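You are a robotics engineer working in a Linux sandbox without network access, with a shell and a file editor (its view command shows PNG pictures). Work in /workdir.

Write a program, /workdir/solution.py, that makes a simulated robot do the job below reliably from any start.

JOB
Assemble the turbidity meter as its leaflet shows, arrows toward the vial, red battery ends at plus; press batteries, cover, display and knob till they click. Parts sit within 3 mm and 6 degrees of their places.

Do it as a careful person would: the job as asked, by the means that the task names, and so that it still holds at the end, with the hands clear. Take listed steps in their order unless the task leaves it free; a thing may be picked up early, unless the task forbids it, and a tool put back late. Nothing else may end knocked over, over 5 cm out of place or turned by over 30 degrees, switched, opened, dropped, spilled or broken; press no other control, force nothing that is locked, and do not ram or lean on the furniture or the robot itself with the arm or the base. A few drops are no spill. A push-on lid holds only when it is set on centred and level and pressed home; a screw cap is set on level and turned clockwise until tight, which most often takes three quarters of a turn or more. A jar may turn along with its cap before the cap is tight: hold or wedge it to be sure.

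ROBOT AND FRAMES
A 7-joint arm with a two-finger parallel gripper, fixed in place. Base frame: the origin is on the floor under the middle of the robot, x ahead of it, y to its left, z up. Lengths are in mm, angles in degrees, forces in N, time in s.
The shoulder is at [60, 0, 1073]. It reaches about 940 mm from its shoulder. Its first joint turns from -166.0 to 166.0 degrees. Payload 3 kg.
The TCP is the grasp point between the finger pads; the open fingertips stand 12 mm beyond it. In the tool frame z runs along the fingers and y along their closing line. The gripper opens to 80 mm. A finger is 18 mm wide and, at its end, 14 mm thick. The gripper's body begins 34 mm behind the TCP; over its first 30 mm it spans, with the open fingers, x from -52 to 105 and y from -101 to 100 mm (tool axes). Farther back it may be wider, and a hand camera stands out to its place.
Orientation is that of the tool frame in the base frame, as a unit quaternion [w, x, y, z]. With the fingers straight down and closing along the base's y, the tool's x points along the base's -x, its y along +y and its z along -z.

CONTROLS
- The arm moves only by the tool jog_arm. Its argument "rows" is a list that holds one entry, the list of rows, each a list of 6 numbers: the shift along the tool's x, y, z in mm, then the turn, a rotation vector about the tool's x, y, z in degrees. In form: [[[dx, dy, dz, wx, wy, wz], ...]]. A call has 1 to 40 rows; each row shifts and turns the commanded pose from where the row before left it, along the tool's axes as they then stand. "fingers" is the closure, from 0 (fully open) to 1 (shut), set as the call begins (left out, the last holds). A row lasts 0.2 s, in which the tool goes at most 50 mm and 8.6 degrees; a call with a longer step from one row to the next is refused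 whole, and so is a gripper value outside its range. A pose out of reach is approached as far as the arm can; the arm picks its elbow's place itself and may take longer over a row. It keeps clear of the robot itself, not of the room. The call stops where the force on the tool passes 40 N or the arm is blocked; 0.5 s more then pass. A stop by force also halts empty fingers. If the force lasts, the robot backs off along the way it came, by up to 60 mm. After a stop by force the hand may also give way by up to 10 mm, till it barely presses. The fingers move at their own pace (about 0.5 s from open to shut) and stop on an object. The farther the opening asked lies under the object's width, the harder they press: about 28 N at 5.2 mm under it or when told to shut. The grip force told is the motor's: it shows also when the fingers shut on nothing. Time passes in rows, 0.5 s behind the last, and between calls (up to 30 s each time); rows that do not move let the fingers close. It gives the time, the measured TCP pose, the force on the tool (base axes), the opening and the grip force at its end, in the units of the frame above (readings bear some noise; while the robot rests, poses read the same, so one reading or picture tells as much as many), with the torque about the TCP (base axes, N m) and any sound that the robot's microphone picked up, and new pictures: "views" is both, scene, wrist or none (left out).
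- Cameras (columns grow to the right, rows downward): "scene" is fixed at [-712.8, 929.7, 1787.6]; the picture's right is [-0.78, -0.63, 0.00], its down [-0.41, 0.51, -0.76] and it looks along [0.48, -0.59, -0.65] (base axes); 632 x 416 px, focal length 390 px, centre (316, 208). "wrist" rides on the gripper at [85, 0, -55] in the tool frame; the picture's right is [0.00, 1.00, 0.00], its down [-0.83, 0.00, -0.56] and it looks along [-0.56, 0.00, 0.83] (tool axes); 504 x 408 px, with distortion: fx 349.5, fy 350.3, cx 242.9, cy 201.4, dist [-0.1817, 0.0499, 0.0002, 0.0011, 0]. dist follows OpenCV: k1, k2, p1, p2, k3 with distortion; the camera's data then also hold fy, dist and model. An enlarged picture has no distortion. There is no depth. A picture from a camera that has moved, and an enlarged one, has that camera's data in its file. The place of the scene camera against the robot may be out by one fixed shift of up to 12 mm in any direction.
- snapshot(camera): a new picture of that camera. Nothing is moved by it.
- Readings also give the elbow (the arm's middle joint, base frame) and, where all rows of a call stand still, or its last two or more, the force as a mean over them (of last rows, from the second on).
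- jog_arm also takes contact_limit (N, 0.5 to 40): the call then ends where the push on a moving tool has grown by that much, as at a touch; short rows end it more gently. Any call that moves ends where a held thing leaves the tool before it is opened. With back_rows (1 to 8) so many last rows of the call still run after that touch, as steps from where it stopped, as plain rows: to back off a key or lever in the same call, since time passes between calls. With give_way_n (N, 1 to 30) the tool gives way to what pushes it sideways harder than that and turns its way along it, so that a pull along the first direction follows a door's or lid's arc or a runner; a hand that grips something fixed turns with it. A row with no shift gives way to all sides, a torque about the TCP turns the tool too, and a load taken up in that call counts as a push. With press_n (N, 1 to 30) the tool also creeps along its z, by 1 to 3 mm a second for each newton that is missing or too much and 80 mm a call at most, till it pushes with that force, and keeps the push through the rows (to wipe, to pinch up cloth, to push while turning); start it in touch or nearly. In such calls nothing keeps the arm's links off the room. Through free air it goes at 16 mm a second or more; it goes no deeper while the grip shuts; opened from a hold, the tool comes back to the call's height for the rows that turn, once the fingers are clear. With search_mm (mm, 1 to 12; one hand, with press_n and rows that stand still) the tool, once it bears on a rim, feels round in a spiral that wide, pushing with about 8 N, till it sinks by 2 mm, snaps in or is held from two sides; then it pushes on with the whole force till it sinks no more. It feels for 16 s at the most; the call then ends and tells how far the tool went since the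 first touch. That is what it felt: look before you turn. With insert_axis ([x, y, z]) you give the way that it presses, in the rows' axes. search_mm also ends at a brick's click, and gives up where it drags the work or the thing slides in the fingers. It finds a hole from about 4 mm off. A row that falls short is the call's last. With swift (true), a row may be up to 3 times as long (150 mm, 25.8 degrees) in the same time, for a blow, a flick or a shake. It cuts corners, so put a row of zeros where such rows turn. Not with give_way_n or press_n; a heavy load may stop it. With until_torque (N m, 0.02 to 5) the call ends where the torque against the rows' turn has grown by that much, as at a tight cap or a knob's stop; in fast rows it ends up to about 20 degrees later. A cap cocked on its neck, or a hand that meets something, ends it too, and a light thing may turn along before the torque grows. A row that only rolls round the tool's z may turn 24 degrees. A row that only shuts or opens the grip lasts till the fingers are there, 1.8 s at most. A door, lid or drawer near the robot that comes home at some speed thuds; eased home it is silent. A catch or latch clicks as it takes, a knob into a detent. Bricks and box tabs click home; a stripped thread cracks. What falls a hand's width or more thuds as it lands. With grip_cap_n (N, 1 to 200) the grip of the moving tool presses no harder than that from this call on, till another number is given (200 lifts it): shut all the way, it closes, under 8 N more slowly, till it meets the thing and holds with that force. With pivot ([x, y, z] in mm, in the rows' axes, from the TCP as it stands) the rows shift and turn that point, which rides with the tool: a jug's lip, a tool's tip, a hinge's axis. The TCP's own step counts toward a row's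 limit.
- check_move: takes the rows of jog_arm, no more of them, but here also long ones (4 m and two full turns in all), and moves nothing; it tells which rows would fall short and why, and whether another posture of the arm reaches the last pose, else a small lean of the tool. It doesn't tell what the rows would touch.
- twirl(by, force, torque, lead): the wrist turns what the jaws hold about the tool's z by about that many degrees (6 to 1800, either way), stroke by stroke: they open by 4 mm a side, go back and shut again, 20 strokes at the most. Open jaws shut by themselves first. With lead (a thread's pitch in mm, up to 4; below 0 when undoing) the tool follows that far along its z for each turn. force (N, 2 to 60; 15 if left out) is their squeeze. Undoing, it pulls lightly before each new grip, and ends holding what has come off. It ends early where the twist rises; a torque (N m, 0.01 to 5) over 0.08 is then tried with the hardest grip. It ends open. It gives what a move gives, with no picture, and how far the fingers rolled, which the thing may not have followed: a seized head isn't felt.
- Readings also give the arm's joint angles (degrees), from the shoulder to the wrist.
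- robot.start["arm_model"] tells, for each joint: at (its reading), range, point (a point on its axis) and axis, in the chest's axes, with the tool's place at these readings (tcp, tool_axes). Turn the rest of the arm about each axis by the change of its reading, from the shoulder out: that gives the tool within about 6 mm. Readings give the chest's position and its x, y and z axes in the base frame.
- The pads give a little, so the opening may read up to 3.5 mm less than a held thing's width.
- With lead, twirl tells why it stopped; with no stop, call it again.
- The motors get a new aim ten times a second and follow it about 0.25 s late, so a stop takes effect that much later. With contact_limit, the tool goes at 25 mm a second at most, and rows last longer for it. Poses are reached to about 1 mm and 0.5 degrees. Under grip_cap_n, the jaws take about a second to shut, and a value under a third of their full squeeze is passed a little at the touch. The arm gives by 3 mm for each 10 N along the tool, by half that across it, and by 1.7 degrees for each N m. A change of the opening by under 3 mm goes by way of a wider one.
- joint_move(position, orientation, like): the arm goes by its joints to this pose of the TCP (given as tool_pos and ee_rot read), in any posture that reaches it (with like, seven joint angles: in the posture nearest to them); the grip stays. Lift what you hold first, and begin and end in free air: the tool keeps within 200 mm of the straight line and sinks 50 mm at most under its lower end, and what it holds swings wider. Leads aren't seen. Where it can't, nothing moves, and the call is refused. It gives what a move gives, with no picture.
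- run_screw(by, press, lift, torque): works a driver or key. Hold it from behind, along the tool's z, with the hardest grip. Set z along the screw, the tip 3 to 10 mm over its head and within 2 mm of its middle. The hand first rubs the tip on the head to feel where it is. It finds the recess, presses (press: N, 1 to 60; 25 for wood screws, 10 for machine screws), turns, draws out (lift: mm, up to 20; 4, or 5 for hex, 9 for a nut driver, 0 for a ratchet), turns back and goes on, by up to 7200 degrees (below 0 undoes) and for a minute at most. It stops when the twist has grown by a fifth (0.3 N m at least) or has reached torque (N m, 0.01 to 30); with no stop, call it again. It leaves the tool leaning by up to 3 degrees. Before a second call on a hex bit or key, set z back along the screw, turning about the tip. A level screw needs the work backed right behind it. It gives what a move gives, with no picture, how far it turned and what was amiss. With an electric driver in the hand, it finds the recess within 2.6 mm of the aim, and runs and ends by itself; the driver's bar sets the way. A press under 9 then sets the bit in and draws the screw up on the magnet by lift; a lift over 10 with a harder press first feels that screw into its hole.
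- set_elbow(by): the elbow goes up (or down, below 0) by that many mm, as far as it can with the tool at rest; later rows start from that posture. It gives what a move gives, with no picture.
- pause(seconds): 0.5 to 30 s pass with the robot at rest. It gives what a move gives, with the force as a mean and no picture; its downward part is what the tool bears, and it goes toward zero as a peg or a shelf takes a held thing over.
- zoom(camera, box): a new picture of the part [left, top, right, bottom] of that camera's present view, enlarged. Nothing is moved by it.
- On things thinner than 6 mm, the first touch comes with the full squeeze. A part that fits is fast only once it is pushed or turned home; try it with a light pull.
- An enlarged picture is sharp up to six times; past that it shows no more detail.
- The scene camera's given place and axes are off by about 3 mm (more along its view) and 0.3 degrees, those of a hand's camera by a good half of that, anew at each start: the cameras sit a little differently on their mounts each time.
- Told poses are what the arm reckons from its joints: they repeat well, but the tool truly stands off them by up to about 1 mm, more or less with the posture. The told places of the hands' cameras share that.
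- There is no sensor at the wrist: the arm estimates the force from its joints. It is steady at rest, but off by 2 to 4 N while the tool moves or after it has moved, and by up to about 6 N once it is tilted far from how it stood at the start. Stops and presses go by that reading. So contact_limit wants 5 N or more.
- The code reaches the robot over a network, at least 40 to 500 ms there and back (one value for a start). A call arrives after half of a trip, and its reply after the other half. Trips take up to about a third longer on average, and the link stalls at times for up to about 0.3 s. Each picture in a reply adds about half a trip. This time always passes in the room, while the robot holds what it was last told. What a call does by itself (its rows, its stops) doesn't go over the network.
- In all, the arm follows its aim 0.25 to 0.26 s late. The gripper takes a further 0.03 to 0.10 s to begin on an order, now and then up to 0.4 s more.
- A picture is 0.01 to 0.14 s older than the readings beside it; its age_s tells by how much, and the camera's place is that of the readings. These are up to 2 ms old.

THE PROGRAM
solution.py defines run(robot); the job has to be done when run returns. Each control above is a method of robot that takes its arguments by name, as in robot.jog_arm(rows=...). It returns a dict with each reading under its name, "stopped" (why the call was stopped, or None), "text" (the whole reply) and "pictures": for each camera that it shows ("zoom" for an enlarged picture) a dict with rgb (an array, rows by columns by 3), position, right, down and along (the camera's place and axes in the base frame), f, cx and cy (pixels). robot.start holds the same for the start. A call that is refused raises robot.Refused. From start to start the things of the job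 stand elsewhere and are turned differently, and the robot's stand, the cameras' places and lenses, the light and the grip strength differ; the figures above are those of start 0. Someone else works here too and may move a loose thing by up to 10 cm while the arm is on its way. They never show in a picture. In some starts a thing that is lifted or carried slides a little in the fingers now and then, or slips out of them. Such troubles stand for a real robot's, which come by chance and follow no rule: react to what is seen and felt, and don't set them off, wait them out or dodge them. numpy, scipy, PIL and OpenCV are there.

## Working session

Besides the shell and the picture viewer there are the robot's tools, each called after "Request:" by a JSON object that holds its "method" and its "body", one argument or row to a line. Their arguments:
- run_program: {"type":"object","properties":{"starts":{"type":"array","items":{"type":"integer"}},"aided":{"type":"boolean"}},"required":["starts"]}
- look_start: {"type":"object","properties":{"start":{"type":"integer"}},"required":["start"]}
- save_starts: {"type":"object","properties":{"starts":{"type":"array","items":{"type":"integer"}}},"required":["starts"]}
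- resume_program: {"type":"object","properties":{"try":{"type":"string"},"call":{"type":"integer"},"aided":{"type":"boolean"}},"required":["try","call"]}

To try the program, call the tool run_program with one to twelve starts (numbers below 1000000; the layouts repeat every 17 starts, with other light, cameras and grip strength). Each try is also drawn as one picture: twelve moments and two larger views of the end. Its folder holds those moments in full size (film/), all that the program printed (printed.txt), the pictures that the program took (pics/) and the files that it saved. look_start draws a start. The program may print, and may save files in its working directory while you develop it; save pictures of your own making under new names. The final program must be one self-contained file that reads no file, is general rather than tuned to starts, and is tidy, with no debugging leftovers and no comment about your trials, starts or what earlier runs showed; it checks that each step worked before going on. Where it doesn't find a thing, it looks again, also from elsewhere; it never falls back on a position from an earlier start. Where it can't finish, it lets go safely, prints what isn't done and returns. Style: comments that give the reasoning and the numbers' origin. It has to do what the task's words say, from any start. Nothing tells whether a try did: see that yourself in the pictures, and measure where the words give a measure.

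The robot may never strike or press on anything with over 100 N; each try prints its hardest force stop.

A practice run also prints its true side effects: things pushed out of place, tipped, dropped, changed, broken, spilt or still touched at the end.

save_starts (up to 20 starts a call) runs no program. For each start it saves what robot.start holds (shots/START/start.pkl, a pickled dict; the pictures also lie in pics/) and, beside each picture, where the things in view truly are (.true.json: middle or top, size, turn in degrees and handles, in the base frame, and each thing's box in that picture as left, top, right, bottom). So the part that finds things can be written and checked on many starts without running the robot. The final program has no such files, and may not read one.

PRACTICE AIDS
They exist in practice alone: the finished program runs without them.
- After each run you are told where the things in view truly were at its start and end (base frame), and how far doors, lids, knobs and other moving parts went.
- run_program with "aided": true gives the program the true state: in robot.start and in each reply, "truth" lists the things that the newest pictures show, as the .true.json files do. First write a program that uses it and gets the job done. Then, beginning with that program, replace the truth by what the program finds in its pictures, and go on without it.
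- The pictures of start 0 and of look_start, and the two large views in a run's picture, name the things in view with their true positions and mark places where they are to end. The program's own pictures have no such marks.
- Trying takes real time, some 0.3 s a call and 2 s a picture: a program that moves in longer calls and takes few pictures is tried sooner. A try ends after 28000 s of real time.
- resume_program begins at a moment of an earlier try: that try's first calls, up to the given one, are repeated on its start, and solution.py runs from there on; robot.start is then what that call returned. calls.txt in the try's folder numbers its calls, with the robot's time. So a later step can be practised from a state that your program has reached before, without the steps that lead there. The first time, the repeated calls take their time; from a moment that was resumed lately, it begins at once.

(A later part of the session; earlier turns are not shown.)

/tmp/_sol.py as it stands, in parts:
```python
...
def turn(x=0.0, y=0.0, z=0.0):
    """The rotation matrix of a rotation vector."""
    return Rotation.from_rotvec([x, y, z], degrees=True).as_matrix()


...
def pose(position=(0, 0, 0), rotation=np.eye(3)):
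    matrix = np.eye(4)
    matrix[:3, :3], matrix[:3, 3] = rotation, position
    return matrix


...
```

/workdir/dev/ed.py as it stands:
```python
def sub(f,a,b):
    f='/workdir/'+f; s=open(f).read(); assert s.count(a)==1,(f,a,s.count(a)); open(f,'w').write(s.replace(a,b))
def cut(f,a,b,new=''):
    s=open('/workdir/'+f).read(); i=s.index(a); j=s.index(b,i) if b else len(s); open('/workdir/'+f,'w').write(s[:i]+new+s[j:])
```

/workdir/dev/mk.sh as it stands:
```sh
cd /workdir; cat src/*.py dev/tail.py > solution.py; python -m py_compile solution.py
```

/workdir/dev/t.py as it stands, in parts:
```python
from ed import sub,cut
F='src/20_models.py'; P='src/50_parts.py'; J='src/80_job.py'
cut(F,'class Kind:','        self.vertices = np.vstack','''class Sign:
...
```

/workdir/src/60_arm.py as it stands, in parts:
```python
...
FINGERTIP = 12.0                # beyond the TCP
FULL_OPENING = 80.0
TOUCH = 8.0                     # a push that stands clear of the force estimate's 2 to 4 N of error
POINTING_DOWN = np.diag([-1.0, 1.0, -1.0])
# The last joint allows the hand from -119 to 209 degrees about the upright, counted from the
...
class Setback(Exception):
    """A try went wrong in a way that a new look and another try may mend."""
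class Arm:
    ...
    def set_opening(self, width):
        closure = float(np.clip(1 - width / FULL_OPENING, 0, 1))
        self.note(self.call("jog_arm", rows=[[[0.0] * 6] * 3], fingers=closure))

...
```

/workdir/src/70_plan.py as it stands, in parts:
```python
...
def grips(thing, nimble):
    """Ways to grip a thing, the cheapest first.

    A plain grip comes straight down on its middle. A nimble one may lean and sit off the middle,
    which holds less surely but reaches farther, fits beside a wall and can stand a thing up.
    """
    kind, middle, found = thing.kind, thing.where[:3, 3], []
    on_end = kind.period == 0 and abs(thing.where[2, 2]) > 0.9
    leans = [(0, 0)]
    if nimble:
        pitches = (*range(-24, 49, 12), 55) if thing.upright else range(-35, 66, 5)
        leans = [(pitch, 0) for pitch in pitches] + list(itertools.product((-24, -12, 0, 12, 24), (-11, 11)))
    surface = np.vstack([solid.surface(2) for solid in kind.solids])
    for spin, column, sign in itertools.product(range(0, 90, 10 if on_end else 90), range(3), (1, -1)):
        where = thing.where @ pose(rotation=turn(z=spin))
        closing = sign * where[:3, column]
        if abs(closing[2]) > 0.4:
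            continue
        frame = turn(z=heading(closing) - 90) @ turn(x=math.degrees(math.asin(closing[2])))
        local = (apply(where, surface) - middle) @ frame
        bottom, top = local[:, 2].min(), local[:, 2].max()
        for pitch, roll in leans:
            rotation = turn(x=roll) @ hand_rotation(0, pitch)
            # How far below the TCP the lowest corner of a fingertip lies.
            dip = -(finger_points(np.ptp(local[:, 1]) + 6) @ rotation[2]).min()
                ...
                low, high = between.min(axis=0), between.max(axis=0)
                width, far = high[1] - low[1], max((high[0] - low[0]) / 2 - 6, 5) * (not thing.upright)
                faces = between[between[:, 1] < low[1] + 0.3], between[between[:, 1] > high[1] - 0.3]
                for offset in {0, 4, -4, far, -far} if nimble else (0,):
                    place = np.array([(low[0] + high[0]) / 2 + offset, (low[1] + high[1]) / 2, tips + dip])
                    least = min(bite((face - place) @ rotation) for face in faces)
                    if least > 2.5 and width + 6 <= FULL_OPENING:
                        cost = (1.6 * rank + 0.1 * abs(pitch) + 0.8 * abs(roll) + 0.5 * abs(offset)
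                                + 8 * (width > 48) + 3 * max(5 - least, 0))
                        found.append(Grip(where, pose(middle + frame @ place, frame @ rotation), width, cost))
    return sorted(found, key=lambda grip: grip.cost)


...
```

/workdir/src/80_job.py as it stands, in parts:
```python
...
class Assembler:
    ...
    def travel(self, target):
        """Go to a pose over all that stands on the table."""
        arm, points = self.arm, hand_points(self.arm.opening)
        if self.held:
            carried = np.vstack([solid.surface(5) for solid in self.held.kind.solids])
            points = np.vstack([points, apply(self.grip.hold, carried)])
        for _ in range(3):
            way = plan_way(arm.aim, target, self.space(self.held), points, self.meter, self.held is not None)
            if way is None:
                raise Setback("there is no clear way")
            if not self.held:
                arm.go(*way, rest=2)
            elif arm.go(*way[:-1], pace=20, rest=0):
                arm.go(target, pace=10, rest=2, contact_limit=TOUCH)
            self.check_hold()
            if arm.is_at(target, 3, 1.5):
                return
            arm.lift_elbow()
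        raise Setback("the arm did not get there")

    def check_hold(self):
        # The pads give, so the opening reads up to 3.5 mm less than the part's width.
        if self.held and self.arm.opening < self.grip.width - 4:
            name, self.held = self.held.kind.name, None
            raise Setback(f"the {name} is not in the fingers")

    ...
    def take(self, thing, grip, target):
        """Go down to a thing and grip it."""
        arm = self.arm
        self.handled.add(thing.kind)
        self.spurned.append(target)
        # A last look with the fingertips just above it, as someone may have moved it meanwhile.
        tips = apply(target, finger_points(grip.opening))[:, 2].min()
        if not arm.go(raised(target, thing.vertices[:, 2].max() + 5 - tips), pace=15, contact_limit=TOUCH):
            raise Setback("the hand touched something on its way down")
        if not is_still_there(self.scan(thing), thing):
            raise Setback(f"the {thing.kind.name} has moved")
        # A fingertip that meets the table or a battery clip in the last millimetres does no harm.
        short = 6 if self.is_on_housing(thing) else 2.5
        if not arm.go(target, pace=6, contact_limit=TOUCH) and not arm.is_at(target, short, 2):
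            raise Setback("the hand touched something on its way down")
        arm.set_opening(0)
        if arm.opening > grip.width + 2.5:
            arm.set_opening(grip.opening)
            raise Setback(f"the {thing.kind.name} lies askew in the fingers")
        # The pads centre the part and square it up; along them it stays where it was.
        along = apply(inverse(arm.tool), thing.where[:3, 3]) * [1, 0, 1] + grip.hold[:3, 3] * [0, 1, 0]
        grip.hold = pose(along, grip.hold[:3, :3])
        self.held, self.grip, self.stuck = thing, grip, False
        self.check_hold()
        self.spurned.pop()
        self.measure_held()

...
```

```bash
cd /workdir/dev; export OMP_NUM_THREADS=1; cp -r ../src /tmp/src_b; python - <<'E'
from ed import *
sub('src/70_plan.py','''    leans = [(0, 0)]
    if nimble:
        pitches = (*range(-24, 49, 12), 55) if thing.upright else range(-35, 66, 5)
        leans = [(pitch, 0) for pitch in pitches] + list(itertools.product((-24, -12, 0, 12, 24), (-11, 11)))
    surface = np.vstack([solid.surface(2) for solid in kind.solids])
    for spin, column, sign in itertools.product(range(0, 90, 10 if on_end else 90), range(3), (1, -1)):
        where = thing.where @ pose(rotation=turn(z=spin))
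        closing = sign * where[:3, column]
''','''    leans, skews = [(0, 0)], [0]
    if nimble:
        pitches = (*range(-24, 49, 12), 55) if thing.upright else range(-35, 66, 5)
        leans = [(pitch, 0) for pitch in pitches] + list(itertools.product(range(-24, 49, 12), (-11, 11)))
        if thing.upright and not on_end:
            skews += [-30, -15, 15, 30, 45]
    surface = np.vstack([solid.surface(2) for solid in kind.solids])
    for spin, column, sign, skew in itertools.product(range(0, 90, 10 if on_end else 90), range(3), (1, -1), skews):
        where = thing.where @ pose(rotation=turn(z=spin))
        closing = turn(z=skew) @ where[:3, column] * sign
''')
sub('src/70_plan.py','''                                + 8 * (width > 48) + 3 * max(5 - least, 0))''','''                                + 8 * (width > 48) + 3 * max(5 - least, 0) + 30 * (skew != 0))''')
E
time python mc.py l $(cat hard.txt) | cut -c1-150
```

```text
50 ok 16 through sensor [-308.0, 196.0] d910 1s 2 sens[-308  196] lean 49>49 roll 11 off -11 d0
67 FAIL 16 through sensor [-257.0, 206.0] d900 1s 0
117 FAIL 15 front battery [289.0, 133.0] d860 1s 0
219 FAIL 15 front battery [280.0, 138.0] d862 1s 0
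220 FAIL 16 through sensor [-289.0, 224.0] d926 1s 0
221 ok 0 display [-336.0, 76.0] d933 0s 2 disp[-336   76] lean 36>36 roll 0 off -3 d0
237 FAIL 16 through sensor [-243.0, 186.0] d878 2s 0
345 ok 5 display [-365.0, 55.0] d928 1s 2 disp[-365   55] lean 55>55 roll 0 off -8 d0
396 ok 5 lamp [-283.0, 75.0] d901 1s 2 lamp[-283   75] lean 36>36 roll 0 off -11 d0
408 ok 0 display [-277.0, 88.0] d924 1s 2 disp[-277   88] lean 36>36 roll 0 off -3 d0
448 ok 6 through sensor [-329.0, 29.0] d916 1s 2 sens[-329   29] lean 36>36 roll 0 off -11 d0
490 ok 14 lens [-324.0, 101.0] d940 1s 2 lens[-324  101] lean 49>49 roll 11 off -10 d0
560 FAIL 16 through sensor [-282.0, 205.0] d908 1s 0
588 FAIL 10 front battery [303.0, 105.0] d878 1s 0
600 FAIL 5 display [-309.0, 99.0] d936 1s 0
643 FAIL 14 lens [-258.0, 140.0] d945 1s 0
712 ok 15 front battery [302.0, 116.0] d848 0s 2 batt[302 116] lean 24>24 roll 0 off 4 d0
782 ok 0 front battery [306.0, 40.0] d889 0s 2 batt[306  40] lean 24>24 roll 0 off 4 d0
831 ok 15 front battery [276.0, 87.0] d816 0s 2 batt[276  87] lean 12>12 roll 0 off -2 d0
912 ok 11 lens [-314.0, 119.0] d931 1s 2 lens[-314  119] lean 48>48 roll 0 off -14 d0
1013 FAIL 10 front battery [267.0, 128.0] d884 1s 0
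1088 FAIL 0 front battery [293.0, 59.0] d901 1s 0
1136 ok 14 lens [-335.0, 99.0] d944 1s 2 lens[-335   99] lean 55>55 roll 0 off -16 d0
1139 ok 0 display [-243.0, 92.0] d918 0s 2 disp[-243   92] lean 37>37 roll -11 off -9 d0
1183 FAIL 10 front battery [265.0, 121.0] d877 1s 0
1224 FAIL 0 display [-268.0, 107.0] d938 1s 0
1282 FAIL 7 knob [263.0, 174.0] d939 3s 0
1286 ok 11 lens [-269.0, 120.0] d915 1s 2 lens[-269  120] lean 49>49 roll -11 off -14 d0
1331 FAIL 5 display [-255.0, 105.0] d919 1s 0
1511 ok 15 front battery [320.0, 131.0] d867 0s 2 batt[320 131] lean 24>24 roll 0 off 0 d0
1544 ok 14 lens [-329.0, 95.0] d937 1s 2 lens[-329   95] lean 48>48 roll 0 off -14 d0
1549 ok 2 through sensor [-294.0, 113.0] d924 1s 2 sens[-294  113] lean 48>48 roll 0 off -14 d0
1570 ok 6 through sensor [-314.0, 39.0] d917 1s 2 sens[-314   39] lean 36>36 roll 0 off -11 d0
1614 ok 16 through sensor [-293.0, 175.0] d887 1s 2 sens[-293  175] lean 16>16 roll 11 off 4 d0
1676 FAIL 10 front battery [256.0, 137.0] d888 1s 0
1680 ok 14 lens [-337.0, 83.0] d931 1s 2 lens[-337   83] lean 48>48 roll 0 off -14 d0
1942 FAIL 4 lens [-250.0, 121.0] d927 1s 0
1960 FAIL 5 display [-243.0, 125.0] d931 1s 0
2018 ok 12 display [-320.0, 168.0] d937 1s 2 disp[-320  168] lean 55>55 roll 0 off -6 d0
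2034 FAIL 11 lens [-250.0, 158.0] d942 1s 0
2051 ok 11 lens [-334.0, 110.0] d931 1s 2 lens[-334  110] lean 36>36 roll 0 off -11 d0
2085 ok 11 lamp [-241.0, 86.0] d876 1s 2 lamp[-241   86] lean 16>16 roll 11 off 4 d0
2215 ok 5 display [-352.0, 80.0] d941 1s 2 disp[-352   80] lean 37>37 roll 11 off -6 d0
2241 ok 14 through sensor [-269.0, 87.0] d905 1s 2 sens[-269   87] lean 48>48 roll 0 off -14 d0
2258 ok 14 through sensor [-321.0, 90.0] d930 1s 2 sens[-321   90] lean 48>48 roll 0 off -14 d0
2363 ok 0 display [-278.0, 87.0] d923 2s 3 sens[-248  -44] lean 0>0 roll 0 off 0 d0 disp[-278   87] lean 55>55 roll 0 off -8 d0
2465 ok 0 display [-303.0, 90.0] d934 1s 2 disp[-303   90] lean 36>36 roll 0 off -3 d0
Counter({'ok': 28, 'FAIL': 19})
real	0m21.416s
user	0m41.335s
sys	0m0.184s
```

```bash
cd /workdir/dev; export OMP_NUM_THREADS=1; cp /tmp/src_b/70_plan.py ../src/70_plan.py; python - <<'E'
from ed import *
sub('src/70_plan.py','''        leans = [(pitch, 0) for pitch in pitches] + list(itertools.product((-24, -12, 0, 12, 24), (-11, 11)))
''','''        leans = [(pitch, 0) for pitch in pitches] + list(itertools.product(range(-24, 49, 12), (-11, 11)))
''')
sub('src/80_job.py','''        if arm.opening > grip.width + 2.5:
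            arm.set_opening(grip.opening)
            raise Setback(f"the {thing.kind.name} lies askew in the fingers")
''','''        if not grip.width - PAD_GIVE <= arm.opening <= grip.width + 2.5:
            arm.set_opening(grip.opening)
            raise Setback(f"the {thing.kind.name} does not lie squarely in the fingers")
''')
sub('src/80_job.py','''        self.check_hold()
        self.spurned.pop()''','''        self.spurned.pop()''')
sub('src/80_job.py','''        # The pads give, so the opening reads up to 3.5 mm less than the part's width.
        if self.held and self.arm.opening < self.grip.width - 4:''','''        if self.held and self.arm.opening < self.grip.width - PAD_GIVE:''')
sub('src/60_arm.py','''FULL_OPENING = 80.0
''','''FULL_OPENING = 80.0
PAD_GIVE = 4.0                  # the opening reads up to 3.5 mm less than a held part's width
''')
E
time python mc.py l $(cat hard.txt) | tail -1; time python sim.py | cut -c1-220
```

```text
Counter({'FAIL': 34, 'ok': 13})
0 12 1s disp[-249   43] lean 12>12 roll 0 off -2 d0
1 12 2s sens[-128   16] lean 24>24 roll 0 off 9 d0
2 12 3s disp[-209    6] lean 11>11 roll -11 off 0 d0 lamp[121 -28] lean 0>0 roll 0 off 0 d0
3 12 10s sens[-126  -63] lean 0>0 roll 0 off 0 d0 knob[-116   10] lean 11>11 roll -11 off 4 d0
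4 12 2s cove[223  16] lean 24>24 roll 0 off -5 d0 lens[-298   39] lean 12>12 roll 0 off -4 d0
5 12 2s batt[241  30] lean 24>24 roll 0 off 4 d0 disp[-278   67] lean 24>24 roll 0 off -4 d0
6 12 6s disp[179 -44] lean 0>0 roll 0 off 0 d0 knob[125   8] lean 16>16 roll 11 off -3 d0 sens[-286  -22] lean 12>12 roll 0 off -4 d0
7 12 7s hood[271 126] lean 24>24 roll 0 off 7 d0 knob[216 147] lean 55>55 roll 0 off -10 d0
8 12 1s
9 12 1s
10 12 2s batt[245  51] lean 24>24 roll 0 off -4 d0
11 12 3s disp[-202  -48] lean 0>0 roll 0 off 0 d0 lens[-283   80] lean 24>24 roll 0 off 8 d0
12 12 1s
13 12 2s lamp[-252   66] lean 12>12 roll 0 off 4 d0
14 12 2s disp[-245 -105] lean 0>0 roll 0 off 0 d0 lens[-276   87] lean 36>36 roll 0 off -8 d0
15 12 1s
16 12 7s batt[210 -99] lean 24>24 roll 0 off -8 d0 disp[-216  -40] lean 0>0 roll 0 off 0 d0 knob[130  32] lean 26>26 roll -11 off -9 d0 sens[-257  135] lean 55>55 roll 0 off -15 d0
real	0m16.252s
user	0m31.383s
sys	0m0.220s

real	0m30.754s
user	0m54.130s
sys	0m0.111s
```

```bash
cd /workdir; cat src/50_parts.py
```

```text
# ---------------------------------------------------------------------------------------------
# Finding and measuring parts
# ---------------------------------------------------------------------------------------------

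# Hue, saturation and brightness of each colour, with the housing's cream taken as white. A range
# is (none below, full from, full to, none above); brightness has to allow for the hand's shadow.
ANY = (-2, -1, 999, 1000)
COLOURS = {
    "red": ((-28, -14, 9, 16), (0.22, 0.36, 2, 3), ANY),
    "orange": ((10, 16, 29, 38), (0.32, 0.46, 2, 3), (0.08, 0.16, 9, 10)),
    "yellow": ((34, 39, 64, 78), (0.16, 0.30, 2, 3), ANY),
    "green": ((85, 110, 152, 166), (0.22, 0.35, 2, 3), ANY),
    "teal": ((125, 145, 188, 203), (0.14, 0.26, 2, 3), (-1, 0, 0.55, 0.8)),
    "blue": ((205, 214, 236, 255), (0.30, 0.42, 2, 3), ANY),
    "screen": ((55, 80, 172, 195), (0.03, 0.07, 0.3, 0.42), (0.2, 0.33, 9, 10)),
    "sample": (ANY, (-1, 0, 0.30, 0.42), (0.08, 0.15, 0.75, 0.95)),
    "grey": (ANY, (-1, 0, 0.30, 0.42), (0.06, 0.12, 0.7, 0.95)),
    "black": (ANY, (-1, 0, 0.40, 0.60), (-1, 0, 0.3, 0.45)),
    "paper": (ANY, (-1, 0, 0.14, 0.24), (0.2, 0.35, 9, 10)),
    "white": (ANY, (-1, 0, 0.14, 0.26), (0.25, 0.42, 9, 10)),
}
DARK = ("grey", "black", "sample")

RESTING = (5, 5, 0.02, 0.01, 0.01, 10)      # what fit_part may change of a part on a level floor
LEANING = (5, 5, 5, 10, 10, 10)             # and of one that leans on a rim or in a socket
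LEANS = [turn(y=tilt) for tilt in (-20, 20, 45, 70)] + [turn(x=tilt) for tilt in (20, 45, 70)]
FOUND = 0.55                                # the least rating at which a part counts as found


def ramp(value, low, high):
    return np.clip((value - low) / (high - low), 0, 1)


def housing_white(views, meter):
    """The colour of the housing's top; pixels that are burnt out give only its brightness."""
    strip = np.stack(np.meshgrid(np.arange(-100, 30, 3.0), [-44, -40, -36, -32]), -1).reshape(-1, 2)
    front = np.c_[np.arange(-100, 100, 3.0), np.tile([-HOUSING[1] / 2, -3], (67, 1))]
    seen = []
    for view in views:
        faces_camera = apply(inverse(meter), view.camera[:3, 3])[1] < -100
        points = np.vstack([at_height(strip, 0), front[:len(front) * faces_camera]])
        pixels = view.project(apply(meter, points))
        clear = view.holds(pixels, 2) & (view.sample(view.finger_mask(6), pixels, 0) == 0)
        seen.append(view.sample(view.smooth, pixels[clear]))
    seen = np.vstack(seen)
    brightest = seen.max(axis=1)
    usable = seen[brightest <= max(245, np.percentile(brightest, 5))]
    tint = np.median(usable / usable.max(axis=1, keepdims=True), axis=0)
    return (tint * np.percentile(brightest, 80)).astype(np.float32)


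class Scan:
    """A view made ready for finding parts in it.

    covers are the vertices of things in front of which nothing is sought. On the table a dark part
    is darker than what lies round it; in the hand or in the meter it has any ground.
    """

    def __init__(self, view, white, covers=(), any_ground=False):
        self.view, self.any_ground = view, any_ground
        balanced = view.smooth / white
        # A channel that is burnt out is at least as bright as the others.
        balanced += ramp(view.smooth, 235, 250) * (balanced.max(axis=2, keepdims=True) - balanced)
        self.hsv = cv2.cvtColor(balanced, cv2.COLOR_RGB2HSV)
        # White was taken in the hand's shadow. The mat is about 0.85 of it, so where the ground is
        # brighter than that, the light is stronger.
        self.hsv[..., 2] /= np.maximum(self.ground(self.hsv[..., 2]) / 0.85, 1)
        # In logarithms a shadow shifts brightness alone. Tints differ less than brightness does,
        # but are steadier, so they count threefold.
        logs = np.log(balanced + 0.05)
        self.shade = logs.mean(axis=2)
        self.looks = logs * 3 - self.shade[..., None] * (3 - 3 ** -0.5)
        self.hidden = view.mask(covers) | view.finger_mask()
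        self.known = {}

    def ground(self, image):
        """An image of brightness with all dark things closed over that are up to 95 mm wide."""
        view = self.view
        reach = min(int(95 * view.scale(view.on_plane([view.centre], TABLE_HEIGHT)[0]) / 4), 60) | 1
        small = cv2.morphologyEx(image[::4, ::4], cv2.MORPH_CLOSE, np.ones((reach, reach)))
        return cv2.resize(small, image.shape[::-1])

    def colour(self, name):
        """How well each pixel fits a colour, from 0 to 1."""
        if name not in self.known:
            fit = np.ones(self.shade.shape, np.float32)
            for channel, (a, b, c, d) in enumerate(COLOURS[name]):
                value = self.hsv[..., channel]
                if channel == 0 and name == "red":
                    value = wrap(value)
                fit *= ramp(value, a, b) * ramp(value, d, c)
            self.known[name] = fit
        return self.known[name]

    def border(self, name, inner, outer):
        """How much each pair of pixels looks like the two sides of that colour's border.

        Gives that and whether the pair can be seen at all.
        """
        def index(pixels):
            return (np.clip(pixels[..., 1], 0, self.view.height - 1).astype(int),
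                    np.clip(pixels[..., 0], 0, self.view.width - 1).astype(int))

        a, b = index(inner), index(outer)
        seen = self.view.holds(inner, 1) & self.view.holds(outer, 1) & (self.hidden[a] == 0)
        if name in (*DARK, "white", "paper"):   # these are known by the contrast alone
            seen &= self.hidden[b] == 0
        fit = self.colour(name)
        richer = self.hsv[a][..., 1] - self.hsv[b][..., 1]
        if name == "paper":         # paler than the mat and the table, which its printed lines are not
            value = fit[a] * ramp(-richer, 0.04, 0.10)
        elif name in (*DARK, "white"):
            value = fit[a] * ramp(np.linalg.norm(self.looks[a] - self.looks[b], axis=-1), 0.08, 0.22)
            if name in DARK and not self.any_ground:
                # Where the light falls on the sample, it still is yellower than the blue-grey mat.
                yellower = (self.looks[a] - self.looks[b]) @ [1, 0, -1] * (name == "sample")
                value *= np.maximum(ramp(self.shade[b] - self.shade[a], -0.15, 0.05), ramp(yellower, 0.2, 0.5))
        else:                       # the table and the mat may have the same hue, but are paler
            value = fit[a] * np.maximum(1 - 0.8 * fit[b], ramp(richer, 0.04, 0.12))
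        if name == "teal":          # the display's green case shows only at its sides; its top is dark
            dark, seen = self.border("grey", inner, outer)
            value = np.maximum(value, dark)
        return value * seen, seen


def outline(view, kind, where, spacing, marks=False):
    """Points along the part's outline in this view, for each colour that it has.

    Yields the colour, the points in the part's frame, their pixels and the outward normals.
    """
    shapes = []
    for solid in kind.seen_from(apply(inverse(where), view.camera[:3, 3])):
        pixels = view.project(apply(where, solid.vertices)).astype(np.float32)
        hull = cv2.convexHull(pixels, returnPoints=False)[:, 0]
        shapes.append((solid.colour, solid.vertices[hull], pixels[hull]))
    hulls = [pixels for _, _, pixels in shapes]
    if marks and angle_between(where[:3, 2], view.camera[:3, 3] - where[:3, 3]) < 72:
        shapes += [(colour, corners[::-1], view.project(apply(where, corners[::-1])))
                   for corners, colour in kind.marks[-1:]]
    scale = view.scale(where[:3, 3])
    for number, (colour, corners, pixels) in enumerate(shapes):
        sides = np.roll(pixels, -1, axis=0) - pixels
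        lengths = np.linalg.norm(sides, axis=1) + 1e-6
        points, side = along_outline(corners, spacing * scale, lengths)
        normals = (np.c_[sides[:, 1], -sides[:, 0]] / lengths[:, None])[side]
        on = view.project(apply(where, points))
        keep = np.ones(len(on), bool)
        for other, hull in enumerate(hulls):
            # A solid's outline ends behind a nearer solid, and is lost before one of its colour.
            if other != number < len(hulls) and (other < number or shapes[other][0] == colour):
                keep &= [cv2.pointPolygonTest(hull, (u, v), False) < 0
                         for u, v in on + normals * scale]
        if keep.any():
            yield colour, points[keep], on[keep], normals[keep]


def support(scan, kind, where, gap, shifts=np.zeros((1, 2)), spacing=4.0, marks=False):
    """The share of the part's outline that the picture bears out, for each shift in pixels.

    Each side of the outline is sampled gap mm from it. An outline of which less than 60 % can
    be seen counts as lacking the rest.
    """
    gap = max(gap * scan.view.scale(where[:3, 3]), 2.4)
    total, seen, count = 0.0, 0.0, 0
    for colour, _, pixels, normals in outline(scan.view, kind, where, spacing, marks):
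        on = pixels[None] + shifts[:, None]
        value, visible = scan.border(colour, on - gap * normals, on + gap * normals)
        total, seen, count = total + value.sum(1), seen + visible.sum(1), count + len(pixels)
    return total / np.maximum(seen, 0.6 * count)


def filling(scan, kind, where):
    """How well the colours inside the outline agree: the worst of the part's colours."""
    view = scan.view
    labels = np.zeros(scan.shade.shape, np.uint8)
    eye = apply(inverse(where), view.camera[:3, 3])
    names = []
    for solid in kind.seen_from(eye)[::-1]:
        names.append(solid.colour)
        view.paint(labels, apply(where, solid.vertices), len(names))
    if eye[2] > kind.size[2] / 2 + 0.25 * np.linalg.norm(eye):
        for corners, colour in kind.marks:
            names.append(colour)
            view.paint(labels, apply(where, corners), len(names), convex=False)
    labels[scan.hidden > 0] = 0
    shares = [scan.colour(name)[labels == number].mean() for number, name in enumerate(names, 1)
              if (name == "screen" if "screen" in names else number <= len(kind.solids))
              and (labels == number).sum() > 20]
    return min(shares, default=0.0)


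def rating(scan, kind, where):
    """From 0 to 1, how well a fitted part agrees with the picture; true parts reach 0.7 or more."""
    return float(support(scan, kind, where, 1.2, spacing=2.0)[0]
                 * ramp(filling(scan, kind, where), 0.15, 0.55))


def fit_part(scans, kind, start, axes, spreads, reaches, prior=None):
    """Fit a part's pose to its outline and marks.

    The pose may leave prior (else start) by about spreads: three shifts along the columns of
    axes, and three turns about them. reaches are the distances searched, in mm, round by round.
    """
    prior = start if prior is None else prior
    spreads = np.array(spreads, float)
    x = np.r_[(start[:3, 3] - prior[:3, 3]) @ axes,
              turn_vector(start[:3, :3] @ prior[:3, :3].T) @ axes] / spreads

    def unpack(x):
        x = x * spreads
        return pose(prior[:3, 3] + axes @ x[:3], turn(*axes @ x[3:]) @ prior[:3, :3])

    def misses(x, found):
        where = unpack(x)
        return np.concatenate([((view.project(apply(where, points)) - pixels) * normals).sum(1)
                               / view.scale(where[:3, 3]) for view, points, pixels, normals in found])

    for reach in reaches:
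        found = [(scan.view, *edge) for scan in scans
                 for edge in find_borders(scan, kind, unpack(x), reach)]
        if sum(len(points) for _, points, _, _ in found) < 8:
            break
        soft = max(reach / 5, 0.15)
        x = least_squares(lambda x: np.r_[softened(misses(x, found), soft) / 0.4, x], x,
                          max_nfev=8).x
    return unpack(x)


def find_borders(scan, kind, where, reach):
    """For points on the outline, the nearest clear border of the right colour along the normal."""
    view = scan.view
    scale = view.scale(where[:3, 3])
    # The leaflet is sampled farther from its edge, so that its printed lines do not count.
    span, gap = max(reach * scale, 2.5), max((3 if kind is LEAFLET else 0.7) * scale, 2.0)
    steps = np.linspace(-span, span, 2 * math.ceil(span / 0.7) + 1)
    for colour, points, pixels, normals in outline(view, kind, where, 1.3, marks=True):
        line = pixels[:, None] + steps[None, :, None] * normals[:, None]
        inner, outer = line - gap * normals[:, None], line + gap * normals[:, None]
        likely, seen = scan.border(colour, inner, outer)
        # The steepest change of the picture's own values marks the border without bias.
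        slope = np.linalg.norm(np.gradient(view.sample(view.smooth, line), steps, axis=1), axis=2)
        slope = cv2.GaussianBlur(slope, (7, 1), 1.2)
        likely = cv2.dilate(likely.astype(np.float32), np.ones((1, 3), np.uint8))
        offset, height, inside = peak_offsets(slope * likely * (1 - 0.4 * (steps / span) ** 2), steps)
        good = inside & (likely.max(axis=1) > 0.4) & (seen.mean(axis=1) > 0.7) & (height > 0.8)
        if good.any():
            yield points[good], (pixels + offset[:, None] * normals)[good], normals[good]


def held_support(scan, kind, hold):
    return support(scan, kind, scan.view.tool @ hold, 0.7, spacing=1.5, marks=True)[0]


def see_held(scan, kind, hold, slides):
    """A held part's pose in the tool frame, as it appears. It can slide and tip only along the pads.

    slides lists the (shift along the fingers, tilt) from which the fit starts.
    """
    tool, fits = scan.view.tool, []
    for slide, tilt in slides:
        start = tool @ pose((0, 0, slide), turn(y=tilt)) @ hold
        seen = inverse(tool) @ fit_part([scan], kind, start, tool[:3, :3], (2, 0.5, 2, 0.3, 2, 0.3),
                                        (4, 2.5, 1.5, 1), tool @ hold)
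        fits.append((held_support(scan, kind, seen) - 0.004 * slide, seen))
    score, seen = max(fits, key=lambda fit: fit[0])
    return seen if score > 0.4 else hold


def read_direction(scans, kind, where, flips=False):
    """Of the poses that give the same outline, the one whose signs lie as in the pictures.

    Only with flips may the part's top and bottom change places.
    """
    quarters = (0,) if not kind.marks else range(0, 4, 1 if kind.size[0] == kind.size[1] else 2)
    turns = [turn(x=over) @ turn(z=90 * quarter) for over in (0, 180)[:1 + flips] for quarter in quarters]
    return max((where @ pose(rotation=spin) for spin in turns),
               key=lambda turned: sum(evidence(scan, sign, turned) for scan in scans for sign in kind.signs))


def evidence(scan, sign, where):
    """Above 0 if the picture shows the sign on its face, below 0 if not, 0 if the face is not in sight.

    The measure is the share of the face's variation in colour that the sign explains.
    """
    view, points = scan.view, apply(where, sign.points)
    facing = math.cos(math.radians(angle_between(where[:3, :3] @ sign.normal, view.camera[:3, 3] - points[0])))
    pixels = view.project(points)
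    clear = view.holds(pixels) & (view.sample(scan.hidden, pixels, 0) == 0)
    if facing < 0.3 or min(clear[sign.marked].mean(), clear[~sign.marked].mean()) < 0.5:
        return 0.0
    looks, marked = view.sample(scan.looks, pixels[clear]), sign.marked[clear]
    contrast = np.linalg.norm(looks[marked].mean(axis=0) - looks[~marked].mean(axis=0))
    explained = marked.var() * contrast ** 2 / (looks.var(axis=0).sum() + 1e-6)
    return facing * (explained * ramp(contrast, 0.05, 0.15) - 0.25)


def see_seated(scan, step, seat):
    """The rating and the pose of a part in or on its place, which leaves it little room sideways."""
    fits = []
    for height in (0, CLIP_HEIGHT) if step.kind is BATTERY else np.arange(0, step.entry + 1, 4.0)[:6]:
        shown = step.kind if step.clicks else step.kind.above(-step.place[2, 3] - height)
        where = fit_part([scan], shown, raised(seat, height), np.eye(3), (0.6, 0.6, 0.6, 0.01, 0.01, 2), (3, 1.5))
        fits.append((support(scan, shown, where, 0.8, spacing=1.5)[0], rating(scan, shown, where), where))
    _, score, where = max(fits, key=lambda fit: fit[0])
    return score, read_direction([scan], step.kind, where)


def is_still_there(scan, thing):
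    return support(scan, thing.kind, thing.where, 2.5)[0] > 0.3


def resting(kind, rotation, x, y, floor):
    """The pose of a part that is turned so and rests on a level floor."""
    return pose((x, y, floor - (kind.vertices @ rotation.T)[:, 2].min()), rotation)


def outline_period(kind, rotation):
    """The turn about the upright after which a resting part's outline looks the same."""
    leans = np.abs(rotation[2]).max() < 0.99
    if leans or kind is BATTERY or (kind is VIAL and abs(rotation[2, 2]) < 0.5):
        return 360
    if kind.period == 0 and abs(rotation[2, 2]) > 0.5:
        return 1
    extent = np.ptp(kind.vertices @ rotation.T, axis=0)
    return 90 if abs(extent[0] - extent[1]) < 1 else 180


def seek(scan, kind, floor, cells, rotation):
    """Look for parts of a kind that rest on a floor in one attitude, in square cells 40 mm wide.

    Gives (rating, pose) for the likeliest few, best first.
    """
    view = scan.view
    upright = rotation[2, 2] > 0.99
    telling = "screen" if kind is DISPLAY and upright else kind.solids[0 if kind is BATTERY else -1].colour
    cell = np.stack(np.meshgrid(*[np.arange(-20, 20.1, 2.5)] * 2, [0.0]), axis=-1).reshape(-1, 3)
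    plain = scan.colour(telling) * (scan.hidden == 0)
    if telling in DARK:         # darker than what lies round it, which shadows are by less
        plain = plain * (scan.ground(scan.shade) - scan.shade > 0.15)
    guesses = []
    for x, y in cells:
        middle = resting(kind, rotation, x, y, floor)[:3, 3]
        places = middle + cell
        pixels = view.project(places)
        # The colour has to show near the middle, or where the vial has its cap.
        probes = view.project(places + UP * 24 * (kind is VIAL and upright))
        spread = np.ones((21 if kind is VIAL and not upright else 7,) * 2, np.uint8)
        near = cv2.dilate((view.sample(plain, probes, 0) * view.holds(probes)).reshape(17, 17), spread).ravel() > 0.5
        if not near.any():
            continue
        shifts = (pixels - view.project(middle))[near]
        best = (0.0, None)
        for yaw in range(0, outline_period(kind, rotation), 10 if max(kind.size) > 40 else 15):
            where = pose(middle, turn(z=yaw) @ rotation)
            scores = support(scan, kind, where, 3.0, shifts, max(kind.size) / 7)
            if scores.max() > best[0]:
                best = (scores.max(), pose(places[near][scores.argmax()], where[:3, :3]))
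        guesses.append(best)
    found, tried = [], []
    for score, where in sorted(guesses, key=lambda guess: -guess[0]):
        if score < 0.35 or len(tried) >= 5:
            break
        if all(np.linalg.norm(where[:3, 3] - other[:3, 3]) > 8 for other in tried):
            tried.append(where)
            where = fit_part([scan], kind, where, np.eye(3), RESTING, (4, 2.5))
            where = read_direction([scan], kind, where)
            found.append((rating(scan, kind, where), where))
    return sorted(found, key=lambda item: -item[0])


def leaflet_at(meter, x, y):
    """The pose of a leaflet that leans back from this place in the meter's frame."""
    return meter @ pose((x, y, 3 - HOUSING_HEIGHT), turn(x=-LEAFLET_LEAN))


def find_leaflet(views, white, meter):
    """Fit the leaflet, which stands behind the meter, to its outline."""
    scans = [Scan(view, white, [apply(meter, HOUSING_KIND.vertices)]) for view in views]

    def agreement(where):
        return np.mean([support(scan, LEAFLET, where, 5.0, spacing=10.0)[0] for scan in scans])

    guesses = [leaflet_at(meter, x, y) for x in range(-120, 121, 8) for y in range(52, 125, 8)]
    return fit_part(scans, LEAFLET, max(guesses, key=agreement), meter[:3, :3],
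                    (8, 8, 0.01, 0.01, 0.01, 1), (8, 4, 3))


class Thing:
    """A part, or the battery rest, at a pose."""

    def __init__(self, kind, where):
        self.kind, self.where = kind, where

    @property
    def vertices(self):
        return apply(self.where, self.kind.vertices)

    @property
    def upright(self):
        return self.where[2, 2] > math.cos(math.radians(3))

    def distance(self, points):
        local = apply(inverse(self.where), points)
        return min(np.min(solid.distance(local)) for solid in self.kind.solids)

    def overlaps(self, other):
        """Whether the middle of one lies in the other."""
        return min(self.distance(other.where[:3, 3]), other.distance(self.where[:3, 3])) < 4


def is_over(points, frame, size, margin):
    """Whether points lie, seen from above, within a margin of a rectangle round a frame's origin."""
    return (np.abs(apply(inverse(frame), points)[..., :2]) < np.array(size) / 2 + margin).all(axis=-1)


def is_open(points, meter, leaflet, margin):
    """Whether points lie, seen from above, by a margin off the housing and the leaflet."""
    behind = apply(inverse(leaflet @ pose(rotation=turn(x=LEAFLET_LEAN))), points)
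    return (~is_over(points, meter, HOUSING, margin)
            & ((np.abs(behind[..., 0]) > LEAFLET.size[0] / 2 + margin) | (behind[..., 1] < -margin)))


def agreed_rating(scans, thing):
    """The mean of a thing's two best ratings in the views that hold all of it."""
    ratings = sorted(rating(scan, thing.kind, thing.where) for scan in scans
                     if scan.view.holds(scan.view.project(thing.vertices)).all())[-2:]
    return sum(ratings) / (2 if len(ratings) == 2 else 1.2)


def attitudes(kind):
    """The ways in which a fallen part may lie, as far as they differ in outline."""
    turns = {LENS: (turn(y=90), turn(x=90)), DISPLAY: (turn(x=90), turn(x=-90), turn(x=180)),
             BATTERY: (), COVER: ()}
    return (turn(), *turns.get(kind, [turn(y=90)]))


def candidates(scans, kind, floor, cells, rotations):
    """Rated things of a kind, each fitted to all the views that show it."""
    guesses = [guess for scan in scans for rotation in rotations
               for guess in seek(scan, kind, floor, cells, rotation)]
    found, tried = [], []
    for score, where in sorted(guesses, key=lambda guess: -guess[0]):
        if score < 0.3 or any(np.linalg.norm(where[:3, 3] - other[:3, 3]) < 6
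                              and np.allclose(where[2, :3], other[2, :3], atol=0.3) for other in tried):
            continue
        tried.append(where)
        near = [scan for scan in scans if scan.view.holds(scan.view.project(where[:3, 3]))]
        thing = Thing(kind, fit_part(near, kind, where, np.eye(3), RESTING, (4, 2)))
        found.append((agreed_rating(near, thing), thing))
    return found


def map_table(scans, meter, leaflet, wanted, fallen):
    """Find the loose things; wanted lists a kind once for each of its things.

    The fallen kinds are also sought on their sides and on the housing.
    """
    cells = at_height(list(itertools.product(range(-480, 481, 40), repeat=2)), 0) + meter[:3, 3]
    cells, floor = cells[is_over(cells, meter, TABLE, 20)], meter[2, 3] - HOUSING_HEIGHT
    table, housing = cells[is_open(cells, meter, leaflet, -20), :2], cells[is_over(cells, meter, HOUSING, 20), :2]
    rated = []
    for kind in dict.fromkeys(wanted):
        rotations = attitudes(kind)[:None if kind in fallen else 1]
        rated += [(score, thing) for score, thing in candidates(scans, kind, floor, table, rotations)
                  if is_open(thing.where[:3, 3], meter, leaflet, 3)]
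        if kind in fallen:
            rated += [(score, thing) for score, thing in candidates(scans, kind, meter[2, 3], housing, rotations)
                      if is_over(thing.where[:3, 3], meter, HOUSING, 0)]
    found, wanted = [], list(wanted)
    for score, thing in sorted(rated, key=lambda candidate: -candidate[0]):
        if score > FOUND - 0.05 and thing.kind in wanted and not any(
                thing.overlaps(other) for other in found if {thing.kind, other.kind} != {BATTERY, REST}):
            wanted.remove(thing.kind)
            found.append(thing)
    for rest, thing in itertools.permutations(found, 2):
        if rest.kind is REST and is_over(thing.where[:3, 3], rest.where, REST.size[:2], 0):
            thing.where = fit_part(scans, thing.kind, raised(thing.where, REST_HEIGHT), np.eye(3), RESTING, (6, 3))
    return found


def settle(scans, thing, floors):
    """How a thing lies, from close views on several sides."""
    kind = thing.kind

    def agreement(where):
        return np.mean([support(scan, kind, where, 0.8, spacing=1.5)[0] for scan in scans])

    def best_fit(start, rotations, spreads, reaches):
        rated = [candidate for floor in floors
                 for candidate in candidates(scans, kind, floor, [thing.where[:2, 3]], rotations)]
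        poses = [start] + [other.where for _, other in sorted(rated, key=lambda item: -item[0])[:10]]
        return max((fit_part(scans, kind, where, np.eye(3), spreads, reaches) for where in poses), key=agreement)

    best = best_fit(thing.where, attitudes(kind), RESTING, (2, 1))
    # It is taken to lean on something only if that explains the pictures clearly better.
    if agreement(best) < 0.8:
        leaning = best_fit(best, LEANS, LEANING, (8, 6, 4, 2, 1))
        best = leaning if agreement(leaning) > agreement(best) + 0.15 else best
    if kind is BATTERY:         # its roll cannot be seen and does not matter
        best[:3, :3] = turn(z=heading(best[:3, 0])) @ turn(y=angle_between(best[:3, 0], UP) - 90)
    return read_direction(scans, kind, best, flips=kind is not BATTERY)
```

```bash
cd /workdir; sh dev/mk.sh; python -c "import ast;ast.parse(open('solution.py').read())"
```

```text
(no output)
```

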